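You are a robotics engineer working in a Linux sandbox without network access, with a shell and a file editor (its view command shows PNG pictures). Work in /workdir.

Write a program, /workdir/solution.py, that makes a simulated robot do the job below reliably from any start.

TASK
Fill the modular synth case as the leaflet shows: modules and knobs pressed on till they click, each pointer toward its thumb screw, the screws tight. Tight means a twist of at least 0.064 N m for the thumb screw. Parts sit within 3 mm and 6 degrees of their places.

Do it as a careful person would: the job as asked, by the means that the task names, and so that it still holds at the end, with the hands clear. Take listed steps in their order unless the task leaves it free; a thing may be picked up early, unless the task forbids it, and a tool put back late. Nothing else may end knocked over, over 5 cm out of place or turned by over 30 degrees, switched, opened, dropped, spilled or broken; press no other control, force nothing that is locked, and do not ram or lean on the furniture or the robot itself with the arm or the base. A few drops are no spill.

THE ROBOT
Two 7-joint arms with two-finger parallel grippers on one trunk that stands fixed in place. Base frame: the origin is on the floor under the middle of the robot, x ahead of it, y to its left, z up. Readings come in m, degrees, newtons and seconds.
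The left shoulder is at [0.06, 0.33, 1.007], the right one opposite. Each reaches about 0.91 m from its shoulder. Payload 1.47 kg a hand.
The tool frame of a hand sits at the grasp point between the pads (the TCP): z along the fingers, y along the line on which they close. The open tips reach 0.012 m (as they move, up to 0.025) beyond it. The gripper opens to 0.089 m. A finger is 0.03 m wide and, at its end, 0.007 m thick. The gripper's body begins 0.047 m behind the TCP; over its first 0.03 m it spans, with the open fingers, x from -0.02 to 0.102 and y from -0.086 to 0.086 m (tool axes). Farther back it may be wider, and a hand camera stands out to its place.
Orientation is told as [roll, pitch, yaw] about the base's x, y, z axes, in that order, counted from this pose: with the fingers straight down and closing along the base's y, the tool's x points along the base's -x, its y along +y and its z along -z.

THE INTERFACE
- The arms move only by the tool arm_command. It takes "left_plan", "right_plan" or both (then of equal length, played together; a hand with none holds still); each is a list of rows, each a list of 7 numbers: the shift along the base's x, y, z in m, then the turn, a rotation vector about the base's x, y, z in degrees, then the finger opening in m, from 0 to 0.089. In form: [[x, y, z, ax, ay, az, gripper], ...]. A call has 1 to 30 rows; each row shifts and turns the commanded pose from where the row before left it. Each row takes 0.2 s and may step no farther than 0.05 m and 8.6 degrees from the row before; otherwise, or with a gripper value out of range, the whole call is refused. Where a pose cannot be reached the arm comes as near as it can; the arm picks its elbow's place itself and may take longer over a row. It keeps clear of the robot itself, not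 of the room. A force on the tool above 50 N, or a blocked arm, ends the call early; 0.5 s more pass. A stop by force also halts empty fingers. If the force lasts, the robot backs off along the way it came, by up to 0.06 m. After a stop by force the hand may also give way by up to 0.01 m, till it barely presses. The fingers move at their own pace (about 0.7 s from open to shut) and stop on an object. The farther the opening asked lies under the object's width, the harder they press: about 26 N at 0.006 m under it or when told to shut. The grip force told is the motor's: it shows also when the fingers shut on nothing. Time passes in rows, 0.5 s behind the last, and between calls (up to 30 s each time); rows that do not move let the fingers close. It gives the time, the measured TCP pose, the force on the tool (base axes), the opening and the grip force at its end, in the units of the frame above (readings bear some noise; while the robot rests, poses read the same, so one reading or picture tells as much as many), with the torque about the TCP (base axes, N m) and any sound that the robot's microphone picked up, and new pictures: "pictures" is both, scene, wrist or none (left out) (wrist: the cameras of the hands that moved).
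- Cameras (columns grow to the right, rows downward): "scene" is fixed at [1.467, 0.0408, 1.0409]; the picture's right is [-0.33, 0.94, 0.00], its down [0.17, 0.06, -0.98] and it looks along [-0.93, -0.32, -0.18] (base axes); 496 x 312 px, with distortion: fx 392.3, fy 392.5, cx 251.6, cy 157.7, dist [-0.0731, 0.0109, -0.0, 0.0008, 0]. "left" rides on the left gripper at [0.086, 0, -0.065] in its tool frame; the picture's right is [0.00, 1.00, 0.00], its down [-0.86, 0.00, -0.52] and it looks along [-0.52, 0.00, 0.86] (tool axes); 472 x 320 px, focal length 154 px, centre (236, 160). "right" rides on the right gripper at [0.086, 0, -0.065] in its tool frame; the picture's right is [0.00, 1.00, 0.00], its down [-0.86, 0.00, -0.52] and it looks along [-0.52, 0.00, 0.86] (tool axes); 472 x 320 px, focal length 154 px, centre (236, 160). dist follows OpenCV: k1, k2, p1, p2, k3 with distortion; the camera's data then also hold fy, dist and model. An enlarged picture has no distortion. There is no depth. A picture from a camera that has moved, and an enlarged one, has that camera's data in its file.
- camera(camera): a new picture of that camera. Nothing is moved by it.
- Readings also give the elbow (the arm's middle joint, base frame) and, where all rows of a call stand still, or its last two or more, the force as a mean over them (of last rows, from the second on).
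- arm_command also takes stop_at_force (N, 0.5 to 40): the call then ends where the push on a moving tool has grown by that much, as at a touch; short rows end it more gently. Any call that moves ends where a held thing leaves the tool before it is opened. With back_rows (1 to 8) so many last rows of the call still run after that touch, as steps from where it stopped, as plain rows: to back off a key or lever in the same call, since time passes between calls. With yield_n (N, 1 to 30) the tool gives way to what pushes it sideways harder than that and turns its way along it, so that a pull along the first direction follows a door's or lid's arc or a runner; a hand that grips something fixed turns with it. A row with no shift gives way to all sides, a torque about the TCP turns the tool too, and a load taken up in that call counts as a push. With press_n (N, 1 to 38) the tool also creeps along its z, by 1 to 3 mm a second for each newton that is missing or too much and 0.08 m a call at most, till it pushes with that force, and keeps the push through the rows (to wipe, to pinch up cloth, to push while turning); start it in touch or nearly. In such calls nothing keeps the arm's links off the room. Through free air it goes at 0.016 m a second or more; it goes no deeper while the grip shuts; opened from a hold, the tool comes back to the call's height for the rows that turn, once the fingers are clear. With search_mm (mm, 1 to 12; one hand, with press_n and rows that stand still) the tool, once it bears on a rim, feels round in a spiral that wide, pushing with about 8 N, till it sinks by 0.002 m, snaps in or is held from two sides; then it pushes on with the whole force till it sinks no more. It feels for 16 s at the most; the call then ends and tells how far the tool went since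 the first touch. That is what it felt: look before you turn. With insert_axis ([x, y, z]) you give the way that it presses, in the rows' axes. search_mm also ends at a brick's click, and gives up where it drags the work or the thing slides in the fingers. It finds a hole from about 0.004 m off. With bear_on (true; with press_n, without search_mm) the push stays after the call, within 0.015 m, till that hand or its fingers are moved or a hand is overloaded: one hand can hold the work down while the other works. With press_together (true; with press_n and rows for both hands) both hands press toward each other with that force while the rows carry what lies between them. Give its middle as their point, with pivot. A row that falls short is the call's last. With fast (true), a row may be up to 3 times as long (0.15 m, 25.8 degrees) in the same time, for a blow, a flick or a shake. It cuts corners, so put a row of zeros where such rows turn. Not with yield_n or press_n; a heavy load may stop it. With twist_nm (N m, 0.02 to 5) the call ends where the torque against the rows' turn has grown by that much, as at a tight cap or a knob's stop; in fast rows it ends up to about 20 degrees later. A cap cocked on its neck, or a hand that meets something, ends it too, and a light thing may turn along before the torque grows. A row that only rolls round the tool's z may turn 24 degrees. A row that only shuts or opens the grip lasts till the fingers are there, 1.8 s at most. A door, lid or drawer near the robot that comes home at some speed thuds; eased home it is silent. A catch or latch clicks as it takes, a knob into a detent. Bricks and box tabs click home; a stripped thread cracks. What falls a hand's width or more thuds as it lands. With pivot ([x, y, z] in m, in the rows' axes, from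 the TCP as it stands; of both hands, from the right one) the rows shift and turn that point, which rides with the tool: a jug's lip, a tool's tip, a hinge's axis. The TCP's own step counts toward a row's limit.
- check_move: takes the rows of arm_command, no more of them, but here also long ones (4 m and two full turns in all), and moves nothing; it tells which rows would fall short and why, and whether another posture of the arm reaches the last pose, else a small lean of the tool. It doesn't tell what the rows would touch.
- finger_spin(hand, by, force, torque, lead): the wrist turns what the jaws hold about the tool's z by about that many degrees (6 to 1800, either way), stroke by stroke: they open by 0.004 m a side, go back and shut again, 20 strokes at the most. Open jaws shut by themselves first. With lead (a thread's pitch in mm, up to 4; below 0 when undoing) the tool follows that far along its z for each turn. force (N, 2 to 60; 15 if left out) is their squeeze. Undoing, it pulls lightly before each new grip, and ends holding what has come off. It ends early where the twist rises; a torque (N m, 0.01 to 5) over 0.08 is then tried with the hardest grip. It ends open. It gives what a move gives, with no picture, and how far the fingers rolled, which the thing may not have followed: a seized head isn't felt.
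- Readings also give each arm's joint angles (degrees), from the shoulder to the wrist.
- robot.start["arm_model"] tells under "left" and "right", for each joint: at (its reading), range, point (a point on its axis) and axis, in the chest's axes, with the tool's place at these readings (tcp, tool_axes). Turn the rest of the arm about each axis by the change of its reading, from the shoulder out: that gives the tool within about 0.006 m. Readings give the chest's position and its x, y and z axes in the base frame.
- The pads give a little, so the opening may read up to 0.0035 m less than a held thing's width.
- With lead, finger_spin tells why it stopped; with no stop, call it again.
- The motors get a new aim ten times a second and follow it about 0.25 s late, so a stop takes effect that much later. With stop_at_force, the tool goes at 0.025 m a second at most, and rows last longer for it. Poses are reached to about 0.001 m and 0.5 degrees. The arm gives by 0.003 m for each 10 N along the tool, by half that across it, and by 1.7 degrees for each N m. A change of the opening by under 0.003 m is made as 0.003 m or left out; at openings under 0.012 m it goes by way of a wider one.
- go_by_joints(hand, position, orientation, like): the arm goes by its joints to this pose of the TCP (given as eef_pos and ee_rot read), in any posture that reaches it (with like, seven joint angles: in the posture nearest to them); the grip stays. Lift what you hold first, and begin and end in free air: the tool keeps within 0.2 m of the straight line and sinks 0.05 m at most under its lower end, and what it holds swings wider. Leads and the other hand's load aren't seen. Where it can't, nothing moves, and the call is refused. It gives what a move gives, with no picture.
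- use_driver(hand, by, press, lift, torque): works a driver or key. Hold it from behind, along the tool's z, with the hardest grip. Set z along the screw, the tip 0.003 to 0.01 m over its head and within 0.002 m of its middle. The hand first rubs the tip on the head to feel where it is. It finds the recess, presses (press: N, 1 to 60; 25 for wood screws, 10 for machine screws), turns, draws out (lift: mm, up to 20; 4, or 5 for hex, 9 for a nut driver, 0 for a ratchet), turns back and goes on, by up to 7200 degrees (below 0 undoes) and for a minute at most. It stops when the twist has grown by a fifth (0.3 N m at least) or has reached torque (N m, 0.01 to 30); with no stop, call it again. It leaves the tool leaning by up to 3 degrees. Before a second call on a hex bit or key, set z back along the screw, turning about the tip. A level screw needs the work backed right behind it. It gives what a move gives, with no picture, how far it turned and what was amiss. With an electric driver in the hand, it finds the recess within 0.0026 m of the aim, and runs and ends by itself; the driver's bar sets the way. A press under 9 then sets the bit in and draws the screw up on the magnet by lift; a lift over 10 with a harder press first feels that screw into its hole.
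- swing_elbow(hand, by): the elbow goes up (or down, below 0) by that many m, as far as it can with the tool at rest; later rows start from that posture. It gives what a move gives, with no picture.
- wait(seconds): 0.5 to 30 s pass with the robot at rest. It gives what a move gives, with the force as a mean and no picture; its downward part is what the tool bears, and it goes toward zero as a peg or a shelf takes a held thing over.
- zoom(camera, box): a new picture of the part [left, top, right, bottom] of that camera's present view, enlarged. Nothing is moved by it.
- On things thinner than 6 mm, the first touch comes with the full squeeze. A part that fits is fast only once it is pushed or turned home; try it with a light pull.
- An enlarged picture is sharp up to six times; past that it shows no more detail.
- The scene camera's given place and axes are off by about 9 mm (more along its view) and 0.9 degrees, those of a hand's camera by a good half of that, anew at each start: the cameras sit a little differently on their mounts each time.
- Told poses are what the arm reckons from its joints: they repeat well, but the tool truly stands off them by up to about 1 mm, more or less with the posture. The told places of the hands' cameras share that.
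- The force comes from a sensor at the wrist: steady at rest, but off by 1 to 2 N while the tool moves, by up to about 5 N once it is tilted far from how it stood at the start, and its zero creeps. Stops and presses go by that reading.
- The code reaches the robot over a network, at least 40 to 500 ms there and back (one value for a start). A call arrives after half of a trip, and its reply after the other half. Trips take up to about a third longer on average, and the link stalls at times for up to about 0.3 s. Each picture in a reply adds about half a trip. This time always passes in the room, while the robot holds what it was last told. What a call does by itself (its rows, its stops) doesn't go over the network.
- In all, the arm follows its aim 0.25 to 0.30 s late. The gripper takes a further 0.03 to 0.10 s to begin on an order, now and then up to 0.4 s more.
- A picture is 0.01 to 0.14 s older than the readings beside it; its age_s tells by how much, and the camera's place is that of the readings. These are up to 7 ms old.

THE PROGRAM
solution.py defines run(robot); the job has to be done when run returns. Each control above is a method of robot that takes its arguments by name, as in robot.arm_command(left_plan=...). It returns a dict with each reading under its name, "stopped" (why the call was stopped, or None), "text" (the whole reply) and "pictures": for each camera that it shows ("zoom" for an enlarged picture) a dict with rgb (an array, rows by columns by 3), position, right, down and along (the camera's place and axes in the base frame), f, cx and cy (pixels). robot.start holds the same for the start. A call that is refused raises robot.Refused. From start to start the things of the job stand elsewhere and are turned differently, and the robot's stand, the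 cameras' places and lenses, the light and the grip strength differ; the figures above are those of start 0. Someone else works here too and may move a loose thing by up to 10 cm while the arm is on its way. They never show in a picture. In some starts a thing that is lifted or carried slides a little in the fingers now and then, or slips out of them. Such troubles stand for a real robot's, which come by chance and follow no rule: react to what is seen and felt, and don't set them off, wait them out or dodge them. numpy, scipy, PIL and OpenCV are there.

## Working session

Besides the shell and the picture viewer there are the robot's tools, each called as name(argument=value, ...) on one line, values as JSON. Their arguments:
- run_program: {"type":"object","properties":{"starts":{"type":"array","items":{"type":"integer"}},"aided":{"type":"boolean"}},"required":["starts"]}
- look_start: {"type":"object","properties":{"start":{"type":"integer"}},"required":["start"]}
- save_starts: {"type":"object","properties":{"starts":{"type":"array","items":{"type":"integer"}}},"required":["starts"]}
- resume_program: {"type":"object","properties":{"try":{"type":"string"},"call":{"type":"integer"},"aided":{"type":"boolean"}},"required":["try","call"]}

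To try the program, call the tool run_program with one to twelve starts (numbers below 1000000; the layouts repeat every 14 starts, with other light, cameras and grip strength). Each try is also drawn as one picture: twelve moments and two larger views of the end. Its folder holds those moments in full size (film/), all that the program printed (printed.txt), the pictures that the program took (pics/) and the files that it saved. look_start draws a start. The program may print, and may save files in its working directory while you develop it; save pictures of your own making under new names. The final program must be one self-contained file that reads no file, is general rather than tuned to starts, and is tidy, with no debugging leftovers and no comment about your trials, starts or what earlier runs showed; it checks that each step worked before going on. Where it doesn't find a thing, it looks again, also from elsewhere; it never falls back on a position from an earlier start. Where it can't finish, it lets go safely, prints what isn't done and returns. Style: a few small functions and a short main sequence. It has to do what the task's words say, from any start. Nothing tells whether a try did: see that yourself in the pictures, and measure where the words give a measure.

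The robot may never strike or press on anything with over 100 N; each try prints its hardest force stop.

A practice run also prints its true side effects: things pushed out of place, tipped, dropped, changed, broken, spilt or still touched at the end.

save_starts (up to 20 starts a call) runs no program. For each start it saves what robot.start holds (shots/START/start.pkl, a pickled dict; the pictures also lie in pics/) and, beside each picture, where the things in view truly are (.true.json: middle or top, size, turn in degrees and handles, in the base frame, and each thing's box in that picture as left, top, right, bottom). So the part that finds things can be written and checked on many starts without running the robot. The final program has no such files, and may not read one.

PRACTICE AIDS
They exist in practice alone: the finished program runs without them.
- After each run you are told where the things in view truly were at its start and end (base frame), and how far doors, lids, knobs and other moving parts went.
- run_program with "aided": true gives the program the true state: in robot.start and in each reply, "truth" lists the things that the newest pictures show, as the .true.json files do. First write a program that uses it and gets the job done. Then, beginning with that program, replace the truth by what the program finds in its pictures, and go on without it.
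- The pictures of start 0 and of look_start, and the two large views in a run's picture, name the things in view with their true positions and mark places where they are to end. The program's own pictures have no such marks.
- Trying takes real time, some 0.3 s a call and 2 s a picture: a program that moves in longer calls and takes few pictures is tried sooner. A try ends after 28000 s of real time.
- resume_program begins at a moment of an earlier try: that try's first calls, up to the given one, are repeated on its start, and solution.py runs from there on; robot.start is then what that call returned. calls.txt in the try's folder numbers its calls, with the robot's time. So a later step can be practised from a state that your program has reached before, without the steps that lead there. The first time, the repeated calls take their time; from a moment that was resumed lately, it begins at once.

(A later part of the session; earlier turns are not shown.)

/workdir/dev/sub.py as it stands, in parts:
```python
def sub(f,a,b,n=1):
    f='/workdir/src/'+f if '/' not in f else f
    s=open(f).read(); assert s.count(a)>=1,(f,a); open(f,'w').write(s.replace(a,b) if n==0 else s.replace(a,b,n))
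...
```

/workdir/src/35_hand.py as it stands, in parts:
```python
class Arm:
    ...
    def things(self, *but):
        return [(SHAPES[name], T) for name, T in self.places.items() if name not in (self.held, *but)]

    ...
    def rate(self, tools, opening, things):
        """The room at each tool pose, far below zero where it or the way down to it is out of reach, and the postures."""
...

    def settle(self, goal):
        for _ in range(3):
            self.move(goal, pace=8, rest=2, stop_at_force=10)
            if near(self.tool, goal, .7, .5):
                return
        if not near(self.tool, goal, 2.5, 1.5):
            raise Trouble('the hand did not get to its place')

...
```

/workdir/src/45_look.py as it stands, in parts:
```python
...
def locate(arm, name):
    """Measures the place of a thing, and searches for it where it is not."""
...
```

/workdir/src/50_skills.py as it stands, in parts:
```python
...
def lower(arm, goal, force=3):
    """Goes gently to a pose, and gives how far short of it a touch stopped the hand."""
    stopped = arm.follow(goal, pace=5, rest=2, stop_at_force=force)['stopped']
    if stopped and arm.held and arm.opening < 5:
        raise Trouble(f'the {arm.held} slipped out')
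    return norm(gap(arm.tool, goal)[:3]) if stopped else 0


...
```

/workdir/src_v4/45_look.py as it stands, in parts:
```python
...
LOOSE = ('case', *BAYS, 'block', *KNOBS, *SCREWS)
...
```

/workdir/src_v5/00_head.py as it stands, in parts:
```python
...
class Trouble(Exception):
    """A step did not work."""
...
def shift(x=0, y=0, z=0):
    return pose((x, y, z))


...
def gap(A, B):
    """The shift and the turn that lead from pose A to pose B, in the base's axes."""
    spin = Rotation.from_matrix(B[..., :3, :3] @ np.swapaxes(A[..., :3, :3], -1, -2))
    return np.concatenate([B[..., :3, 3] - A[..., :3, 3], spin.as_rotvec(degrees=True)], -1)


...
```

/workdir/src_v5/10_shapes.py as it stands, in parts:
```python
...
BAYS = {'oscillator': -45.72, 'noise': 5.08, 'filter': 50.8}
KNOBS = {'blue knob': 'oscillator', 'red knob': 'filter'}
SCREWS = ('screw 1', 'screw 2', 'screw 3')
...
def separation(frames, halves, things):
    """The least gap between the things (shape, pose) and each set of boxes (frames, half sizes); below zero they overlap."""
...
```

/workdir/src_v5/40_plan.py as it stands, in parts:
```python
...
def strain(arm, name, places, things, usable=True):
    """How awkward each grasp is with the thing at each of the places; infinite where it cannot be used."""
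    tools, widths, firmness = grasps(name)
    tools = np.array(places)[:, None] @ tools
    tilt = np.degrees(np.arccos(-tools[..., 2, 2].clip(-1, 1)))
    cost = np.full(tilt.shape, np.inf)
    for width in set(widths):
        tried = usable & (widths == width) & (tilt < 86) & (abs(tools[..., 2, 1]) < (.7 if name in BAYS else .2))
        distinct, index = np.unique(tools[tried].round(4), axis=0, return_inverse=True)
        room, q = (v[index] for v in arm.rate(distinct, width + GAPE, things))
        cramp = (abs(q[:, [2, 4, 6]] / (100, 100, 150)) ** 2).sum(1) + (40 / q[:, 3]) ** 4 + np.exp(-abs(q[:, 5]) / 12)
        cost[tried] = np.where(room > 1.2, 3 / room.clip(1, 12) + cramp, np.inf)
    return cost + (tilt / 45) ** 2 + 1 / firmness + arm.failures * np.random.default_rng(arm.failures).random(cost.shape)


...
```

```bash
cd /workdir && cat src/45_look.py src/50_skills.py
```

```text
# ---------------------------------------------------------------- looking

SURVEY = ((21, 480, 10, (-30, 12)), (3, 480, 10, (-30, 12)), (3, 660, 35, (15,)), (21, 660, 35, (15,)), (39, 660, 35, (15,)),
          (39, 480, 10, (-20, 12)))
TOPS = np.array([0, 16, 39.7])
ON_LEVEL, IN_PLACE = (3, 3, .5, .01, .01, 5), (1, 1, .2, .01, .01, 2)
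SLIDES = ((0, 0), (3, 0), (6, 0), (0, 7), (0, -7), (4, 12), (4, -12))


def overhead(arm, azimuth, radius, tilt):
    """A pose of the tool above everything that stands on the table."""
    return shift(*arm.linkage.shoulder) @ turn(Z, azimuth) @ shift(radius, 0, 55) @ lean(0, tilt)


def survey(arm):
    """Pictures of the whole workplace."""
    views = []
    for azimuth, radius, tilt, aims in SURVEY:
        arm.travel(overhead(arm, azimuth, radius, tilt))
        views += [arm.view((arm.tool @ arm.mount)[:3, 3] + put(turn(Z, azimuth), (aim, 0, -100)), 43) for aim in aims]
    return views


def finger_views(arm):
    """Pictures of the open and of the nearly shut fingers."""
    arm.travel(shift(*arm.linkage.shoulder) @ turn(Z, 45) @ shift(700, 0, -40) @ lean(20, 45))
    arm.grip(WIDEST)
    views = [arm.view(put(arm.tool, (0, y, 4)), 19) for y in (-44, 44)]
    arm.grip(20)
    arm.follow(rest=2)
    views.append(arm.view(put(arm.tool, (0, 0, 19)), 21))
    arm.grip(WIDEST)
    return views


def calibrate(arm, fingers, views, names=()):
    """Corrects the camera's place on the hand, by the fingers and by some things in the views; gives how much higher those are."""
    def scene(x):
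        things = [(SHAPES[name], arm.places[name] @ twist(np.r_[u, v, x[6], 0, 0, yaw])) for name, (u, v, yaw) in zip(names, x[7:].reshape(-1, 3))]
        sights = [(view, *view.hand, []) for view in fingers] + [(view, *thing, [view.hand]) for view in views for thing in things]
        return [(view, shape, view.camera @ inv(view.camera @ twist(x[:6])) @ T, others) for view, shape, T, others in sights]

    reaches = (4, 3, 2, 1.5, 1, .6, .4) if names else (12, 8, 8, 4, 4, 2, 2, 1, 1, .5, .5, .3)
    x, share = align(scene, [5, 5, 5, .4, .4, .4] + [3] * (1 + 3 * len(names)), reaches)
    if share < .35:
        raise Trouble('the camera could not be calibrated')
    arm.mount = arm.mount @ twist(x[:6])
    for view in (*fingers, *views):
        view.camera = view.camera @ twist(x[:6])
    return x[6]


def open_cells(arm, name, grid):
    """The cells on which the middle of a thing may rest: within reach, on a wide top, and clear of all but much smaller things."""
    others = [thing for thing in arm.things(name, *arm.riders(name)) if thing[0].radius > .6 * SHAPES[name].radius]
    borne = hidden(grid.reshape(-1, 3) - 4 * Z, 1e5 * Z, [thing for thing in others if thing[0].radius > 30])
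    covered = hidden(grid.reshape(-1, 3) + 3 * Z, 1e5 * Z, others).reshape(grid.shape[:2])
    margin = 1 + 2 * int(6 / norm(grid[0, 1] - grid[0, 0]))
    covered = cv2.dilate(covered.astype(np.uint8), np.ones((margin, margin))) > 0
    return borne.reshape(covered.shape) & ~covered & (norm((grid - arm.linkage.shoulder)[..., :2], axis=2) < 930)


def pointed(view, T):
    """The pose of a knob, turned about its axis till its pointer lies on the spoke of its top that stands out most."""
    spokes = np.stack([circle(0, 0, 17, radius, 120) for radius in range(3, 9)], 1)
    colours = view.sample(view.pixels(put(T, spokes))).mean(1)
    narrow, wide = (gaussian_filter1d(colours, width, axis=0, mode='wrap') for width in (2, 8))
    return T @ turn(Z, 3 * norm(narrow - wide, axis=1).argmax() - 90)


def best_fit(arm, name, starts, views, spread=ON_LEVEL, axes=np.eye(4)):
    """The pose that fits best, of those reached from the starts, and the share of its edges that agree."""
    riders, fits = arm.riders(name), []
    parts = [(SHAPES[name], np.eye(4)), *((SHAPES[rider], SEATS[rider][1]) for rider in riders if rider in BAYS)]
    reaches = (2, 1.5, 1, .6) if SHAPES[name].radius < 30 else (4, 3, 2, 1.5, 1, 1)[2 * (name in arm.bases):]
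    around = arm.things(name, *riders, 'table', 'wall', 'fence') + [(SHAPES[n], arm.tool @ inv(arm.grasp)) for n in {arm.held} - {None, name}]
    for T in starts:
        others = around + [(SHAPES[n], T @ inv(arm.places[name]) @ arm.places[n]) for n in riders if n not in BAYS]
        fits.append(fit(parts, T, views, others, spread, reaches, axes))
        if name in KNOBS and T[2, 2] > .9:
            fits.append(fit(parts, pointed(views[0], fits[-1][0]), views, others, spread, reaches, axes))
    fits.append((None, 0))
    return fits[np.argmax([share + .03 * (rank == 0) for rank, (_, share) in enumerate(fits)])]


def sightings(arm, name, chart, ways, most, apart=25, free=True):
    """The best scores and poses of a thing in a chart; the case and the block look alike from both ends."""
    found = list(islice(chart.candidates(SHAPES[name], ways, free & open_cells(arm, name, chart.grid), apart), most))
    if name in ('case', 'block'):
        found = [(score, T @ turn(Z, flip)) for score, T in found[:1] for flip in (0, 180)]
    if name == 'block' and name in arm.places:
        found = [(score, T) for score, T in found if T[:3, 0] @ arm.places[name][:3, 0] > 0]
    return found


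def ranked(arm, name, views, found):
    """The poses of the sightings, the likeliest first; a screw is too small for its edges to be told in a survey."""
    worth = [score * (1 if name in SCREWS else best_fit(arm, name, [T], views)[1] ** 2) for score, T in found]
    return [found[k][1] for k in np.argsort(worth)[::-1]]


def take_stock(arm, views, names):
    """Finds things that rest on the table, roughly."""
    chart = Chart(views, arm.grid, arm.white)
    for name in names:
        found = sightings(arm, name, chart, rests(name)[:3 if name in BAYS else 1], 1 if name == 'leaflet' else 10)
        if not found:
            raise Trouble(f'the {name} was not found')
        T = ranked(arm, name, views, found)[0]
        arm.places[name] = best_fit(arm, name, [T], views)[0] if name == 'case' else T


def find_table(arm, views):
    """Finds the table's height, at which the views of the case agree best."""
    def sharpness(z):
        grid = level_grid(np.r_[arm.places['case'][:2, 3], z], (150, 150), 2.5)
        return Chart(views, grid, arm.white).match(SHAPES['case'], np.eye(4))[0].max()

    arm.grid[..., 2] = arm.places['table'][2, 3] = rough = rough_height(views, arm.grid)
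    take_stock(arm, views, ['case'])
    arm.grid[..., 2] = arm.places['table'][2, 3] = max(rough + np.arange(-28, 29, 4), key=sharpness)


def close_view(arm, name, side=0):
    """Goes to where the camera looks down on a thing, from some side, and takes a picture of it, if it can get there."""
    shape = SHAPES[name]
    middle = put(arm.places[name], shape.middle)
    azimuth, back = heading(middle - arm.linkage.shoulder), shift(-40, 0, -110 - shape.radius / 3)
    tools = arm.raised([shift(*middle) @ lean(azimuth + a, tilt, side) @ back for tilt in (15, 0, 30, -15, 45, 60) for a in (0, -45)])
    q, good = arm.linkage.solve(tools)
    good &= arm.room(tools, q, arm.opening, arm.things()) > 15
    if good.any():
        roomy = arm.room(tools, q, arm.opening, arm.things(*LOOSE, 'table')) > 40
        arm.travel(tools[np.argmax(good * (1 + 2 * roomy + (q[:, 3] < 155)))])
        return arm.view(middle, shape.radius + 20)


def refit(arm, name, view):
    """Corrects the recorded place of a thing by a view, which has to show it, or the case that it sits in, there."""
    T, share = best_fit(arm, name, [arm.places[name]], [view], IN_PLACE)
    if share > .55:
        arm.note(name, T)
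    elif arm.bases.get(name) == 'case':
        refit(arm, 'case', view)
    else:
        raise Trouble(f'the {name} is no longer where it was')


def recognise(arm, name, view):
    """The pose near its recorded place at which a close view shows a thing best, and the share of its edges that agree."""
    shape, T = SHAPES[name], arm.places[name]
    if name in arm.bases:
        return best_fit(arm, name, [T], [view], IN_PLACE)
    tops = arm.grid[0, 0, 2] + TOPS
    middle = np.r_[put(T, shape.middle)[:2], tops[np.argmin(abs(tops - put(T, shape.corners)[:, 2].min()))]]
    chart = Chart([view], level_grid(middle, [shape.radius + 25] * 2, 1 if shape.radius < 30 else 2), arm.white)
    found = [s for way in rests(name) for s in sightings(arm, name, chart, [way], 4, shape.radius / 12, norm(chart.grid - middle, axis=2) < 30)]
    return best_fit(arm, name, [*(start for _, start in sorted(found, key=lambda s: -s[0])), T], [view])


def tumbled(arm, name, views):
    """The like for a thing that may lie on others or lean on them, by views from two sides."""
    shape, T = SHAPES[name], arm.places[name]
    size, starts = shape.radius / 7, [T]
    ways = rests(name) + [resting(shape, turn(*tilt)) for tilt in ((X, 35), (X, -35), (Y, 45), (Y, -45), (Y, 140), (Y, -140), (Y, 180))]
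    for top, view in product(arm.grid[0, 0, 2] + np.arange(0, 40, 13), views):
        chart = Chart([view], level_grid(np.r_[put(T, shape.middle)[:2], top], [shape.radius + 25] * 2, 1 if size < 4 else 3), arm.white)
        found = [sighting for way in ways for sighting in islice(chart.candidates(shape, [way], True, size), 1)]
        starts += [start for _, start in sorted(found, key=lambda sighting: -sighting[0])[:5]]
    spread = (size, size, 10, 20, 20, 10)
    starts = np.array([fit([(shape, np.eye(4))], start, views, [], spread, size * np.array([1.5, 1, 1, .7, .5]))[0] for start in starts])
    touching = abs(separation(starts[:, None] @ shape.frames, shape.halves, arm.things(name))) < 7
    return best_fit(arm, name, starts[touching], views, spread)


def inspections(arm, name):
    """The fits of a thing near its recorded place: by a close view from one side, from another, and by both."""
    views = []
    for view in filter(None, (close_view(arm, name, side) for side in (0, 60))):
        views.append(view)
        yield recognise(arm, name, view)
    if len(views) == 2 and name in (*BAYS, *KNOBS) and name not in arm.bases:
        yield tumbled(arm, name, views)


def confirm(arm, name, guesses, sure, fair=.6):
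    """Whether a thing is near one of the guessed poses; has a close look at each till it is sure."""
    best, found = arm.places[name], False
    for guess in guesses:
        arm.note(name, guess)
        for T, share in inspections(arm, name):
            if share > sure:
                arm.note(name, T)
                return True
            if share > fair:
                best, fair, found = T, share, True
    arm.note(name, best)
    return found


def guesses(arm, name):
    """Where a loose thing may be: at its recorded place, else at the likeliest spots on the table and on top of the other things."""
    yield arm.places[name]
    views, found = survey(arm), []
    for top in TOPS[:1 if name in ('case', 'block') else 3]:
        found += sightings(arm, name, Chart(views, arm.grid + top * Z, arm.white), rests(name), 8)
    yield from ranked(arm, name, views, found)[:5]


def locate(arm, name):
    """Measures the place of a thing, and searches for it where it is not."""
    if name in arm.bases:
        if confirm(arm, name, [arm.places[name]], .55):
            return
        locate(arm, arm.bases[name])
        if confirm(arm, name, [arm.places[name]], .55):
            return
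        del arm.bases[name]
    if not confirm(arm, name, guesses(arm, name), .7):
        raise Trouble(f'the {name} was not found')


def check_hold(arm):
    """Measures how the held thing sits in the fingers; it may have sagged or swung between the pads."""
    shape, T = SHAPES[arm.held], arm.tool @ inv(arm.grasp)
    view = arm.view(put(T, shape.middle), shape.radius + 8)
    pads = arm.tool @ shift(z=18)
    starts = [shift(z=-sag) @ pads @ turn(Y, swing) @ inv(pads) @ T for sag, swing in SLIDES]
    spread = (.2, .3, 3, 1, 2, 3) if arm.held in KNOBS else (3, .3, 3, 1.5, 8, 3)
    T, share = best_fit(arm, arm.held, starts, [view], spread, turn(Z, heading(pads[:3, 1]) - 90))
    if share < .5:
        raise Trouble(f'the {arm.held} does not sit well in the fingers')
    arm.grasp = inv(T) @ arm.tool



# ---------------------------------------------------------------- handling

def lower(arm, goal, force=3):
    """Goes gently to a pose, and gives how far short of it a touch stopped the hand."""
    stopped = arm.follow(goal, pace=5, rest=2, stop_at_force=force)['stopped']
    if stopped and arm.held and arm.opening < 5:
        raise Trouble(f'the {arm.held} slipped out')
    return norm(gap(arm.tool, goal)[:3]) if stopped else 0


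def take(arm, name, grasp):
    """Takes hold of a thing, after a last look at it from just above."""
    tool, width, _ = (column[grasp] for column in grasps(name))
    across = (arm.places[name] @ tool)[:3, 1]
    above = shift(*35 * (Z - across[2] * across)) @ arm.places[name] @ tool
    arm.travel(above)
    arm.grip(width + GAPE)
    arm.settle(above)
    refit(arm, name, arm.view(put(arm.places[name], SHAPES[name].middle), SHAPES[name].radius + 10))
    feel = 2.5 * (name in SCREWS and name not in arm.bases)
    if lower(arm, shift(z=-feel) @ arm.places[name] @ tool) > 2.5 + feel:
        raise Trouble(f'the hand met something on its way to the {name}')
    arm.grip(0)
    if not -4.5 < arm.opening - width < 2:
        raise Trouble(f'the fingers did not get the {name}')
    arm.held, arm.grasp = name, tool


def let_go(arm):
    """Eases the arm, opens the fingers a little and rises."""
    arm.follow(rest=3, yield_n=2)
    arm.held = None
    arm.grip(min(arm.opening + GAPE, WIDEST))
    arm.follow(shift(z=25) @ arm.tool, pace=10)


def release(arm, base):
    """Leaves the held thing where it is, resting on the base."""
    arm.note(arm.held, arm.tool @ inv(arm.grasp))
    if base != 'table':
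        arm.bases[arm.held] = base
    let_go(arm)


def hover(arm, base, seat):
    """Brings the held thing over its seat, looks at both, and gives the tool's pose for having it in the seat."""
    above = shift(z=48 if arm.held in BAYS else 24)
    arm.travel(arm.places[base] @ seat @ arm.grasp)
    check_hold(arm)
    arm.settle(above @ arm.places[base] @ seat @ arm.grasp)
    if base != 'table':
        refit(arm, base, arm.view(put(arm.places[base], SHAPES[base].middle), SHAPES[base].radius))
        check_hold(arm)
    goal = arm.places[base] @ seat @ arm.grasp
    arm.settle(above @ goal)
    return goal


def set_down(arm, goal):
    """Puts the held thing on the table."""
    if lower(arm, shift(z=-4) @ goal) > 12:
        raise Trouble(f'the {arm.held} did not get down on the table')
    release(arm, 'table')


def touch_top(arm, name, tool):
    """Sets the tips of the shut fingers on the top of a thing."""
    arm.travel(tool)
    arm.grip(0)
    arm.settle(shift(z=12) @ tool)
    if not lower(arm, shift(z=-8) @ tool):
        raise Trouble(f'the fingers missed the {name}')


def tow(arm, name):
    """Draws a thing that no grasp reaches to a better place, with the finger tips on its top."""
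    tool, way = plan_tow(arm, name)
    touch_top(arm, name, tool)
    arm.follow(shift(z=-3) @ arm.tool, shift(*way - 3 * Z) @ arm.tool, pace=4, stop_at_force=20)
    arm.note(name, shift(*way * .6) @ arm.places[name])
    let_go(arm)


def deliver(arm, name, goals, usable=True):
    """Takes a thing, setting it down and taking it anew as needed, till it hangs over a goal; gives the tool's pose there."""
    for _ in range(6):
        locate(arm, name)
        carry = plan(arm, name, goals, usable)
        if not carry:
            tow(arm, name)
            continue
        grasp, (base, seat), last = carry
        take(arm, name, grasp)
        arm.origin = arm.bases.pop(name, 'table')
        arm.move(shift(z=15) @ arm.tool, pace=5)
        goal = hover(arm, base, seat)
        if last:
            return goal
        set_down(arm, goal)
    raise Trouble(f'the {name} was taken anew too often')


def feel(arm, force):
    """Feels round with the held thing till it sinks into its hole."""
    arm.follow(rest=2, press_n=force, search_mm=3, insert_axis=[0, 0, -1])


def recover(arm):
    """After a trouble: puts what is still held back where it was taken, or notes where it fell, and gets clear."""
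    arm.follow(rest=2)
    name = arm.held
    if name and name not in arm.bases and arm.opening > 5:
        arm.move(shift(z=15) @ arm.tool, pace=5)
        arm.travel(arm.places[name] @ arm.grasp)
        lower(arm, shift(z=-4) @ arm.places[name] @ arm.grasp)
        return release(arm, arm.origin)
    if name and name not in arm.bases:
        fall = np.array([shift(z=-depth) @ arm.tool @ inv(arm.grasp) for depth in range(200)])
        arm.note(name, fall[np.argmax(separation(fall[:, None] @ SHAPES[name].frames, SHAPES[name].halves, arm.things()) < 3)])
    let_go(arm)


# ---------------------------------------------------------------- the steps of the job

def press(arm, force):
    arm.follow(shift(z=-45) @ arm.tool, pace=4, stop_at_force=force)


def clicked(arm):
    return arm.sounds.rfind('snap') > arm.sounds.rfind('pop')


def plug_in(arm, name):
    """Presses a module into its bay till it clicks."""
    base, seat = SEATS[name]
    goal = deliver(arm, name, [(base, seat)])
    arm.sounds = ''
    on_rim = lower(arm, goal) > 18
    for force in (25, 32, 38):
        if on_rim:
            feel(arm, force)
        if not clicked(arm):
            press(arm, force)
        on_rim = not clicked(arm)
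    if 'snap' in arm.sounds:
        release(arm, base)
    if not clicked(arm):
        raise Trouble(f'the {name} did not click')


def push_on(arm, name):
    """Sets a knob on its shaft and presses on its top till it clicks; pressed by its sides it would slide in the fingers."""
    base, seat = SEATS[name]
    goal = deliver(arm, name, [(base, seat)], axial_grasps(name, 25))
    arm.sounds = ''
    if lower(arm, goal) > 4:
        feel(arm, 10)
    if gap(goal, arm.tool)[2] > 5:
        raise Trouble(f'the {name} did not get on its shaft')
    release(arm, base)
    touch_top(arm, name, fingertip_pose(arm, name)[0])
    for force in (18, 26, 34):
        if not clicked(arm):
            press(arm, force)
    let_go(arm)
    if not clicked(arm):
        raise Trouble(f'the {name} did not click')


def sits_well(arm, name):
    """Looks whether a part is in its seat and, unless it is a screw, turned the right way."""
    base, seat = SEATS[name]
    locate(arm, 'case')
    arm.note(name, arm.places[base] @ seat)
    arm.bases[name] = base
    locate(arm, name)
    return near(arm.places[name], arm.places[base] @ seat, 4, 181 if name in SCREWS else 3.5)


def stand(arm, name):
    """Stands a screw in a free hole of the block, the farthest first, so that it can be taken from above."""
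    locate(arm, 'block')
    taken = [put(inv(arm.places['block']) @ arm.places[other], (0, 0, 0))[0] for other in arm.riders('block')]
    holes = [shift(x, 0, 16) for x in (-36, 0, 36) if all(abs(x - other) > 18 for other in taken)]
    holes.sort(key=lambda hole: -norm((arm.places['block'] @ hole)[:3, 3] - arm.linkage.shoulder))
    hole = holes[arm.failures // 2 % len(holes)]
    goal = deliver(arm, name, [('block', hole @ shift(z=-3) @ turn(Z, a) @ turn(Y, 5) @ shift(z=4)) for a in range(0, 360, 15)])
    if lower(arm, goal) > 3:
        raise Trouble(f'the {name} did not get into the block')
    release(arm, 'block')
    arm.note(name, arm.places['block'] @ hole)


def bring_case(arm):
    """Draws the case by a module's handle till the upright hand reaches all screw holes."""
    for _ in range(6):
        locate(arm, 'case')
        if holes_handy(arm, arm.places['case'][None], SPIN_REACH)[0]:
            return
        way, blockers = plan_slide(arm)
        for name in blockers:
            set_down(arm, deliver(arm, name, stages(arm, name, [(SHAPES['case'], T) for T in way[::-2]])[:12]))
        seat = inv(way[0]) @ arm.places['noise']
        cost = strain(arm, 'noise', way[:1] @ seat, arm.things('noise'))
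        cost += strain(arm, 'noise', way[-1:] @ seat, arm.things('case', *arm.riders('case')))
        if np.isinf(cost.min()):
            raise Trouble('no grasp draws the case')
        take(arm, 'noise', cost.argmin())
        arm.move(*way[1:] @ inv(way[0]) @ arm.tool, pace=9, rest=3)
        arm.note('case', arm.tool @ inv(arm.grasp) @ inv(seat))
        arm.follow(rest=3, yield_n=2)
        press(arm, 25)
        let_go(arm)
    raise Trouble('the case did not come near enough')


def catches(arm):
    """Gives the held screw a first turn, and tries by a light pull whether the thread has taken it."""
    arm.follow(arm.tool @ inv(arm.grasp) @ turn(Z, -50) @ arm.grasp, rest=1)
    before = arm.tool
    arm.follow(shift(z=12) @ before, pace=1.5, stop_at_force=4)
    return gap(before, arm.tool)[2] < 1.5


def fasten(arm, name):
    """Screws a thumb screw into its module till it is tight."""
    base, seat = SEATS[name]
    if arm.bases.get(name) != 'block':
        stand(arm, name)
        locate(arm, 'case')
    goal = deliver(arm, name, [(base, seat @ turn(Z, a)) for a in range(0, 360, 30)], axial_grasps(name, 1))
    for missed in range(3):
        if lower(arm, goal) > 7 or missed:
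            feel(arm, 8)
        if catches(arm):
            break
        arm.settle(shift(z=14) @ goal)
    else:
        raise Trouble(f'the {name} did not find its thread')
    for _ in range(5):
        stopped = arm.do('finger_spin', hand='right', by=1800, lead=.7, torque=.1)['stopped']
        if 'rose to the torque' in str(stopped):
            arm.asked = arm.opening
            return release(arm, base)
        if arm.opening < 5:
            break
    raise Trouble(f'the {name} did not get tight')
```

```bash
cd /workdir && cat src/60_main.py; cat dev/trace.py; cat dev/sub.py; cat build.sh
```

```text
# ---------------------------------------------------------------- the job

def park(arm):
    """Takes the left hand out of the way, and the right one up over the table."""
    step = (np.array([.35, .45, 1.1]) - arm.robot.start['left_eef_pos']) / 16
    arm.do('arm_command', left_plan=[[*step.tolist(), 0, 0, 0, WIDEST / 1000]] * 16)
    arm.follow(pose(overhead(arm, 21, 480, 10)[:3, 3], arm.tool[:3, :3]))


def get_ready(arm):
    """Calibrates the camera, and finds the table and what stands on it."""
    shoulder = arm.linkage.shoulder
    arm.places = {'table': shift(z=shoulder[2] - 80)}
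    fingers, views = finger_views(arm), survey(arm)
    calibrate(arm, fingers, views)
    arm.white, arm.grid = white_of(views), level_grid(shoulder + (620, 170, 0), (330, 440), 2.5)
    find_table(arm, views)
    for _ in range(2):
        arm.places = {'table': arm.places['table']}
        take_stock(arm, views, ['leaflet'])
        arm.places['wall'] = shift(*arm.places['leaflet'][:3, 3]) @ turn(Z, 90 * round(heading(arm.places['leaflet'][:, 0]) / 90))
        arm.places['fence'] = arm.places['wall'] @ rests('leaflet')[0]
        take_stock(arm, views, LOOSE)
        arm.grid[..., 2] = arm.places['table'][2, 3] = arm.places['case'][2, 3] + calibrate(arm, fingers, views, ('case', 'block'))
    arm.bench = ConvexHull(np.vstack([put(arm.places[name], SHAPES[name].corners) for name in LOOSE])[:, :2]).equations


def insist(arm, step, *arguments):
    """Does a step, and does it anew after a trouble."""
    for arm.failures in range(7):
        try:
            if arm.failures:
                recover(arm)
            return step(arm, *arguments)
        except Trouble as trouble:
            last = trouble
    raise last


def mount(arm, name):
    """Puts a part in its seat, unless it is fast there already, and checks it."""
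    if name not in arm.fast:
        locate(arm, 'case')
        (plug_in if name in BAYS else fasten if name in SCREWS else push_on)(arm, name)
        arm.fast.add(name)
    if not sits_well(arm, name):
        arm.fast.remove(name)
        raise Trouble(f'the {name} does not sit well')


def stand_screws(arm):
    """Stands the screws in the block; one that cannot be got at now is left till the others are out of its way."""
    for name in SCREWS:
        try:
            insist(arm, stand, name)
        except Trouble:
            insist(arm, recover)


def withdraw(arm):
    """Puts down what is still held and takes the hand up, clear of everything."""
    with suppress(Trouble):
        recover(arm)
    with suppress(Trouble):
        if arm.held:
            lower(arm, shift(z=-arm.cruise()) @ arm.tool)
            let_go(arm)
        arm.travel(overhead(arm, 21, 480, 10))


def run(robot):
    arm = Arm(robot)
    try:
        park(arm)
        insist(arm, get_ready)
        for name in BAYS:
            insist(arm, mount, name)
        stand_screws(arm)
        insist(arm, bring_case)
        for name in (*sorted(SCREWS, key=lambda name: name not in arm.bases), *KNOBS):
            insist(arm, mount, name)
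    except Trouble as trouble:
        print(f'Stopped, as {trouble}. Not done:', ', '.join(name for name in SEATS if name not in arm.fast))
    withdraw(arm)


# ---- development tracing
import time as _time, traceback as _tb, pickle as _pickle
np.set_printoptions(precision=1, suppress=True, linewidth=220)
_S = dict(n=0, calls=0, clock=0, log=[], ims=[])
def _say(*a): _S['log'].append(f"[{_S['calls']} t{_S['clock']:.0f}] " + ' '.join(str(v) for v in a))
class _Robot:
    def __init__(s, r): s._r = r; s.start = r.start; s.Refused = r.Refused
    def __getattr__(s, k):
        f = getattr(s._r, k)
        def g(**a):
            _S['calls'] += 1
            arm = _S.get('arm')
            if k == 'go_by_joints' and 'leaflet' in arm.places:
                q = np.linspace(arm.joints, a['like'], 15); P = arm.linkage.forward(q)[0]
                _say('  SWING', arm.joints.round(), np.round(a['like']), 'dev', norm(P[:, :3, 3] - arm.tool[:3, 3], axis=1).max().round(), 'room', arm.room(P, q, arm.opening, arm.things(), arm.load()).min().round(), 'leaf', arm.room(P, q, arm.opening, arm.things(*LOOSE, 'table')).min().round())
                a0 = dict(a)
            r = f(**a); _S['clock'] = r.get('clock', _S['clock'])
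            opts = {n: v for n, v in a.items() if 'plan' not in n and k != 'go_by_joints'}
            if k != 'zoom' and (r.get('stopped') or r.get('heard') or k != 'arm_command' or 'press_n' in a or 'yield_n' in a or max(map(abs, r['right_contact_force'])) > 5):
                _say('  *', k, opts, '| stop:', (r.get('stopped') or '').replace('(right hand)', '').replace('the force on the tool changed by as much as was asked', 'touch').split('; the commanded')[0], '| heard:', r.get('heard'), 'F', r.get('right_contact_force'), 'T', r.get('right_torque'), 'p', r.get('right_eef_pos'), 'w', r.get('right_gripper_width'), 'q', r.get('right_joint angles'),
                     {n: v for n, v in r.items() if not n.startswith(('left', 'right', 'chest', 'stopped')) and n not in ('text', 'pictures', 'clock', 'stopped', 'heard', 'truth')})
            return r
        return g
def _wrap(name):
    f = globals()[name]
    def g(arm, *a, **k):
        _say(name, *[v if isinstance(v, (str, int, float, np.integer)) else '' for v in a], 'q', arm.joints.round())
        try: return f(arm, *a, **k)
        except Trouble as e:
            if not hasattr(e, 'told'): _say('!! TROUBLE', e); e.told = 1; _S.setdefault('troubles', []).append(f"[{_S['calls']}] {str(e).replace('(right hand)', '').split('; the comm')[0]}")
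            raise
    globals()[name] = g
for _n in ('survey', 'locate', 'set_down', 'let_go', 'plug_in', 'push_on', 'fasten', 'stand', 'bring_case', 'tow', 'recover', 'sits_well'):
    if _n in globals(): _wrap(_n)
_best_fit = best_fit
def best_fit(arm, name, starts, views, *a, **k):
    T, share = _best_fit(arm, name, starts, views, *a, **k)
    ref = arm.tool @ inv(arm.grasp) if name == arm.held else arm.places.get(name)
    _S['n'] += 1
    if T is None: _say('  fit', _S['n'], name, 'no candidate')
    else: _say('  fit', _S['n'], name, 'held' * (name == arm.held), f'{share:.2f}', put(T, SHAPES[name].middle), 'd', '' if ref is None else gap(ref @ shift(*SHAPES[name].middle), T @ shift(*SHAPES[name].middle)))
    if len(views) == 1:
        v = views[0]; im = np.ascontiguousarray(v.rgb.astype(np.uint8))
        if T is not None:
            for u, w in v.pixels(put(T, outline(SHAPES[name], T, v.camera[:3, 3], [v.hand])[:, 0])):
                if abs(u) < 3000 and abs(w) < 3000: cv2.circle(im, (int(u * 8), int(w * 8)), 7, (255, 0, 255), -1, cv2.LINE_AA, 3)
        cv2.putText(im, f"{_S['n']} {name} {share:.2f}", (4, 16), 0, .55, (255, 255, 0), 2)
        _S['ims'].append(dict(n=_S['n'], name=name, jpg=cv2.imencode('.jpg', im[..., ::-1])[1], raw=cv2.imencode('.jpg', v.rgb.astype(np.uint8)[..., ::-1], [1, 95])[1], f=v.f, centre=v.centre, camera=v.camera, tool=arm.tool, opening=arm.opening,
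                              T=T, starts=list(starts), args=a, places=dict(arm.places), held=arm.held, grasp=arm.grasp, white=arm.white, share=share))
    return T, share
_plan = plan
def plan(arm, name, goals, *a, **k):
    t = _time.time()
    r = _plan(arm, name, goals, *a, **k)
    if not r: _say('plan', name, 'none'); return r
    g, (base, seat), last = r
    G, w, c = [v[g] for v in grasps(name)]; A = arm.places[name] @ G; B = arm.places[base] @ seat @ G
    tl = lambda T: round(np.degrees(np.arccos(np.clip(-T[2, 2], -1, 1))))
    _say('plan', name, f'w{w:.0f} c{c:.2f} t{tl(A)}@{heading(A[:3,2]):.0f} > t{tl(B)}@{heading(B[:3,2]):.0f}', base, B[:3, 3], last, f'{_time.time() - t:.1f}s')
    return r
_Arm = Arm
class Arm(_Arm):
    def __init__(s, r): super().__init__(r); _S['arm'] = s
_survey = survey
def survey(arm):
    views = _survey(arm)
    _S.setdefault('surveys', []).append(dict(call=_S['calls'], views=views))
    return views
_sits_well = sits_well
def sits_well(arm, name):
    r = _sits_well(arm, name); b, S = SEATS[name]
    _S.setdefault('seats', {})[name] = gap(arm.places[b] @ S, arm.places[name])[[0, 1, 5]].round(1).tolist()
    return r
def _post(arm): pass
_run = run
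def run(robot):
    try: _run(_Robot(robot)); _post(_S['arm'])
    except Exception as e:
        _say(_tb.format_exc()); print('EXC', repr(e)[:200])
    print(_S.get('seats'))
    print('troubles:', _S.get('troubles'), 'clock', _S['clock'], 'calls', _S['calls'])
    open('trace.txt', 'w').write('\n'.join(_S['log']) + '\n')
    _pickle.dump(_S['ims'], open('ims.pkl', 'wb'))
    _pickle.dump([dict(call=s['call'], views=[dict(raw=cv2.imencode('.jpg', v.rgb.astype(np.uint8)[..., ::-1], [1, 95])[1], f=v.f, centre=v.centre, camera=v.camera, tool=v.hand[1], opening=88) for v in s['views']]) for s in _S.get('surveys', [])], open('surveys.pkl', 'wb'))
def sub(f,a,b,n=1):
    f='/workdir/src/'+f if '/' not in f else f
    s=open(f).read(); assert s.count(a)>=1,(f,a); open(f,'w').write(s.replace(a,b) if n==0 else s.replace(a,b,n))
def put_def(f,name,text):
    """replace a top-level def or method"""
    import re
    f='/workdir/src/'+f; s=open(f).read()
    m=re.search(r'^( *)def '+name+r'\(',s,re.M); assert m,(f,name)
    ind=m.group(1); e=re.search(r'\n+(?=^'+ind+r'[^\s]|^[^\s]|\Z)',s[m.end():],re.M)
    open(f,'w').write(s[:m.start()]+text.strip('\n')+s[m.end()+e.start():])
#!/bin/bash
cd /workdir; cat src/*.py "$@" > solution.py && OMP_NUM_THREADS=1 python -c "import runpy; runpy.run_path('solution.py')['run']; print('loads')"
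```

```bash
cd /workdir && cp -r src src_v6 && cd dev && python - <<'E'
from sub import *
sub('45_look.py',"""    touching = abs(separation(starts[:, None] @ shape.frames, shape.halves, arm.things(name))) < 7
""","""    bearers = [thing for thing in arm.things(name) if thing[0].radius > 30]
    touching = abs(separation(starts[:, None] @ shape.frames, shape.halves, bearers)) < 7
""")
sub('45_look.py',"if name in KNOBS and T[2, 2] > .9:","if name in KNOBS and name != arm.held and T[2, 2] > .6:")
sub('40_plan.py',"""        tried = usable & (widths == width) & (tilt < 86) & (abs(tools[..., 2, 1]) < (.7 if name in BAYS else .2))
        distinct, index = np.unique(tools[tried]""","""        tried = usable & (widths == width)
        distinct, index = np.unique(tools[tried]""")
sub('40_plan.py',"""    cost = np.full(tilt.shape, np.inf)
""","""    usable = usable & (tilt < (62 if name in KNOBS else 86)) & (abs(tools[..., 2, 1]) < (.7 if name in BAYS else .2))
    cost = np.full(tilt.shape, np.inf)
""")
sub('35_hand.py',"""    def settle(self, goal):
""","""    def settle(self, goal):
        \"\"\"Goes the last short way to a pose, slowly and exactly.\"\"\"
        if norm(gap(self.tool, goal)[3:]) > 6 and self.rate(goal[None], self.opening, self.things(*LOOSE))[0] < 0:
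            raise Trouble('there is no room to turn the hand')
""")
sub('60_main.py',"""    arm.bench = ConvexHull""","""    for name in (*KNOBS, *SCREWS):
        with suppress(Trouble):
            locate(arm, name)
    arm.bench = ConvexHull""")
sub('50_skills.py',"if not lower(arm, shift(z=-8) @ tool):","if not lower(arm, shift(z=-20) @ tool):")
sub('50_skills.py',"""    if lower(arm, goal) > 3:
        raise Trouble(f'the {name} did not get into the block')""","""    if lower(arm, goal) > 3 and lower(arm, goal) > 5:
        raise Trouble(f'the {name} did not get into the block')""")
E
cat t25.py; cat drop.py; cd .. && ./build.sh dev/trace.py
```

```text
from t2 import *
import time
cases=[(25,14,379),(25,16,167),(25,17,84),(25,20,58),(25,25,54),(27,14,105),(27,14,118),(27,22,93),(27,22,127),(27,32,147),(27,37,96),(27,37,131),(29,102,130),(32,123,108),(32,124,101),(32,124,137)]
part=int(sys.argv[1]);tiles=[]
for run,s,n in cases[part::2]:
    I=ims(run,s);a,b=I[n],I[n+1];arm=state(a,s);name=a['name'];arm.bases.pop(name,None)
    t=time.time();views=[view_of(a),view_of(b)]
    T,share=tumbled(arm,name,views)
    if T is None: print(run,s,n,None);continue
    print(run,s,n,name,round(share,2),put(T,SHAPES[name].middle).round(),'up',T[2,:3].round(2),round(time.time()-t),flush=True)
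    v=views[0];im=np.ascontiguousarray(v.rgb.astype(np.uint8))
    for u,w in v.pixels(put(T,outline(SHAPES[name],T,v.camera[:3,3],[v.hand])[:,0])): cv2.circle(im,(int(u),int(w)),1,(255,0,255),-1)
    cv2.putText(im,f'{run}_{s} {n} {share:.2f}',(4,16),0,.55,(255,255,0),2);tiles.append(im[...,::-1])
while len(tiles)%4: tiles.append(0*tiles[0])
cv2.imwrite(f'/workdir/pics/t25_{part}.png',np.vstack([np.hstack(tiles[k:k+4]) for k in range(0,len(tiles),4)]))

# ---- injected drops
_hover = hover
_D = dict(count={})
def hover(arm, base, seat):
    rng = _D.setdefault('rng', np.random.default_rng(int(_time.time() * 1000) % 2 ** 31))
    name = arm.held
    if base != 'table' and _D['count'].get(name, 0) < 1 and rng.random() < DROP_P.get(name, DROP_P['']):
        _D['count'][name] = 1
        goal = arm.places[base] @ seat @ arm.grasp
        path, _ = arm.route(goal)
        k = int(len(path) * rng.random())
        arm.move(path[0], pace=20)
        if k > 1: arm.move(*path[1:k])
        arm.asked = arm.opening + 10; arm.follow(*path[k:k + 3]); arm.grip(0)
        _say('DROP', name, k, len(path), arm.tool[:3, 3])
        _S.setdefault('troubles', []).append(f"[{_S['calls']}] DROP {name}")
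        raise Trouble('dropped')
    return _hover(arm, base, seat)
DROP_P = {'': .4, 'oscillator': .5, 'noise': .5, 'filter': .5, 'blue knob': .8, 'red knob': .8}
loads
```

```bash
cd /workdir/dev && export OMP_NUM_THREADS=1 && (python t25.py 0 > /tmp/a0.txt 2>&1 & python t25.py 1 > /tmp/a1.txt 2>&1; wait); cat /tmp/a0.txt /tmp/a1.txt
```

```text
25 14 379 filter 0.99 [ 646. -227.  754.] up [0.01 0.   1.  ] 9
25 17 84 oscillator 0.75 [692. -77. 795.] up [-0.02 -0.02  1.  ] 8
25 25 54 oscillator 0.89 [ 697. -206.  799.] up [-0.  0.  1.] 8
27 14 118 filter 0.78 [ 773. -256.  780.] up [-0.92 -0.36  0.12] 8
27 22 127 noise 0.89 [619. -23. 750.] up [-1.   -0.01  0.09] 8
27 37 96 oscillator 0.38 [ 719. -276.  807.] up [-0.12  0.56  0.82] 8
29 102 130 noise 0.78 [ 680. -119.  792.] up [ 0.13 -0.18  0.97] 8
32 124 101 noise 0.97 [ 592. -112.  758.] up [0.78 0.01 0.63] 9
25 16 167 oscillator 0.81 [735. -15. 774.] up [0.02 0.52 0.86] 9
25 20 58 noise 0.89 [ 915. -258.  754.] up [-0.01  0.01  1.  ] 8
27 14 105 noise 0.96 [ 658. -256.  754.] up [-0.01  0.01  1.  ] 8
27 22 93 oscillator 0.93 [ 579. -150.  755.] up [-0.01  0.    1.  ] 8
27 32 147 noise 0.89 [592. -37. 749.] up [-1.   -0.01  0.08] 8
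27 37 131 oscillator 0.41 [ 681. -266.  792.] up [ 0.53 -0.14  0.83] 7
32 123 108 filter 1.0 [ 591. -154.  755.] up [-0.  0.  1.] 8
32 124 137 noise 0.94 [ 592. -112.  759.] up [0.78 0.01 0.63] 8
```

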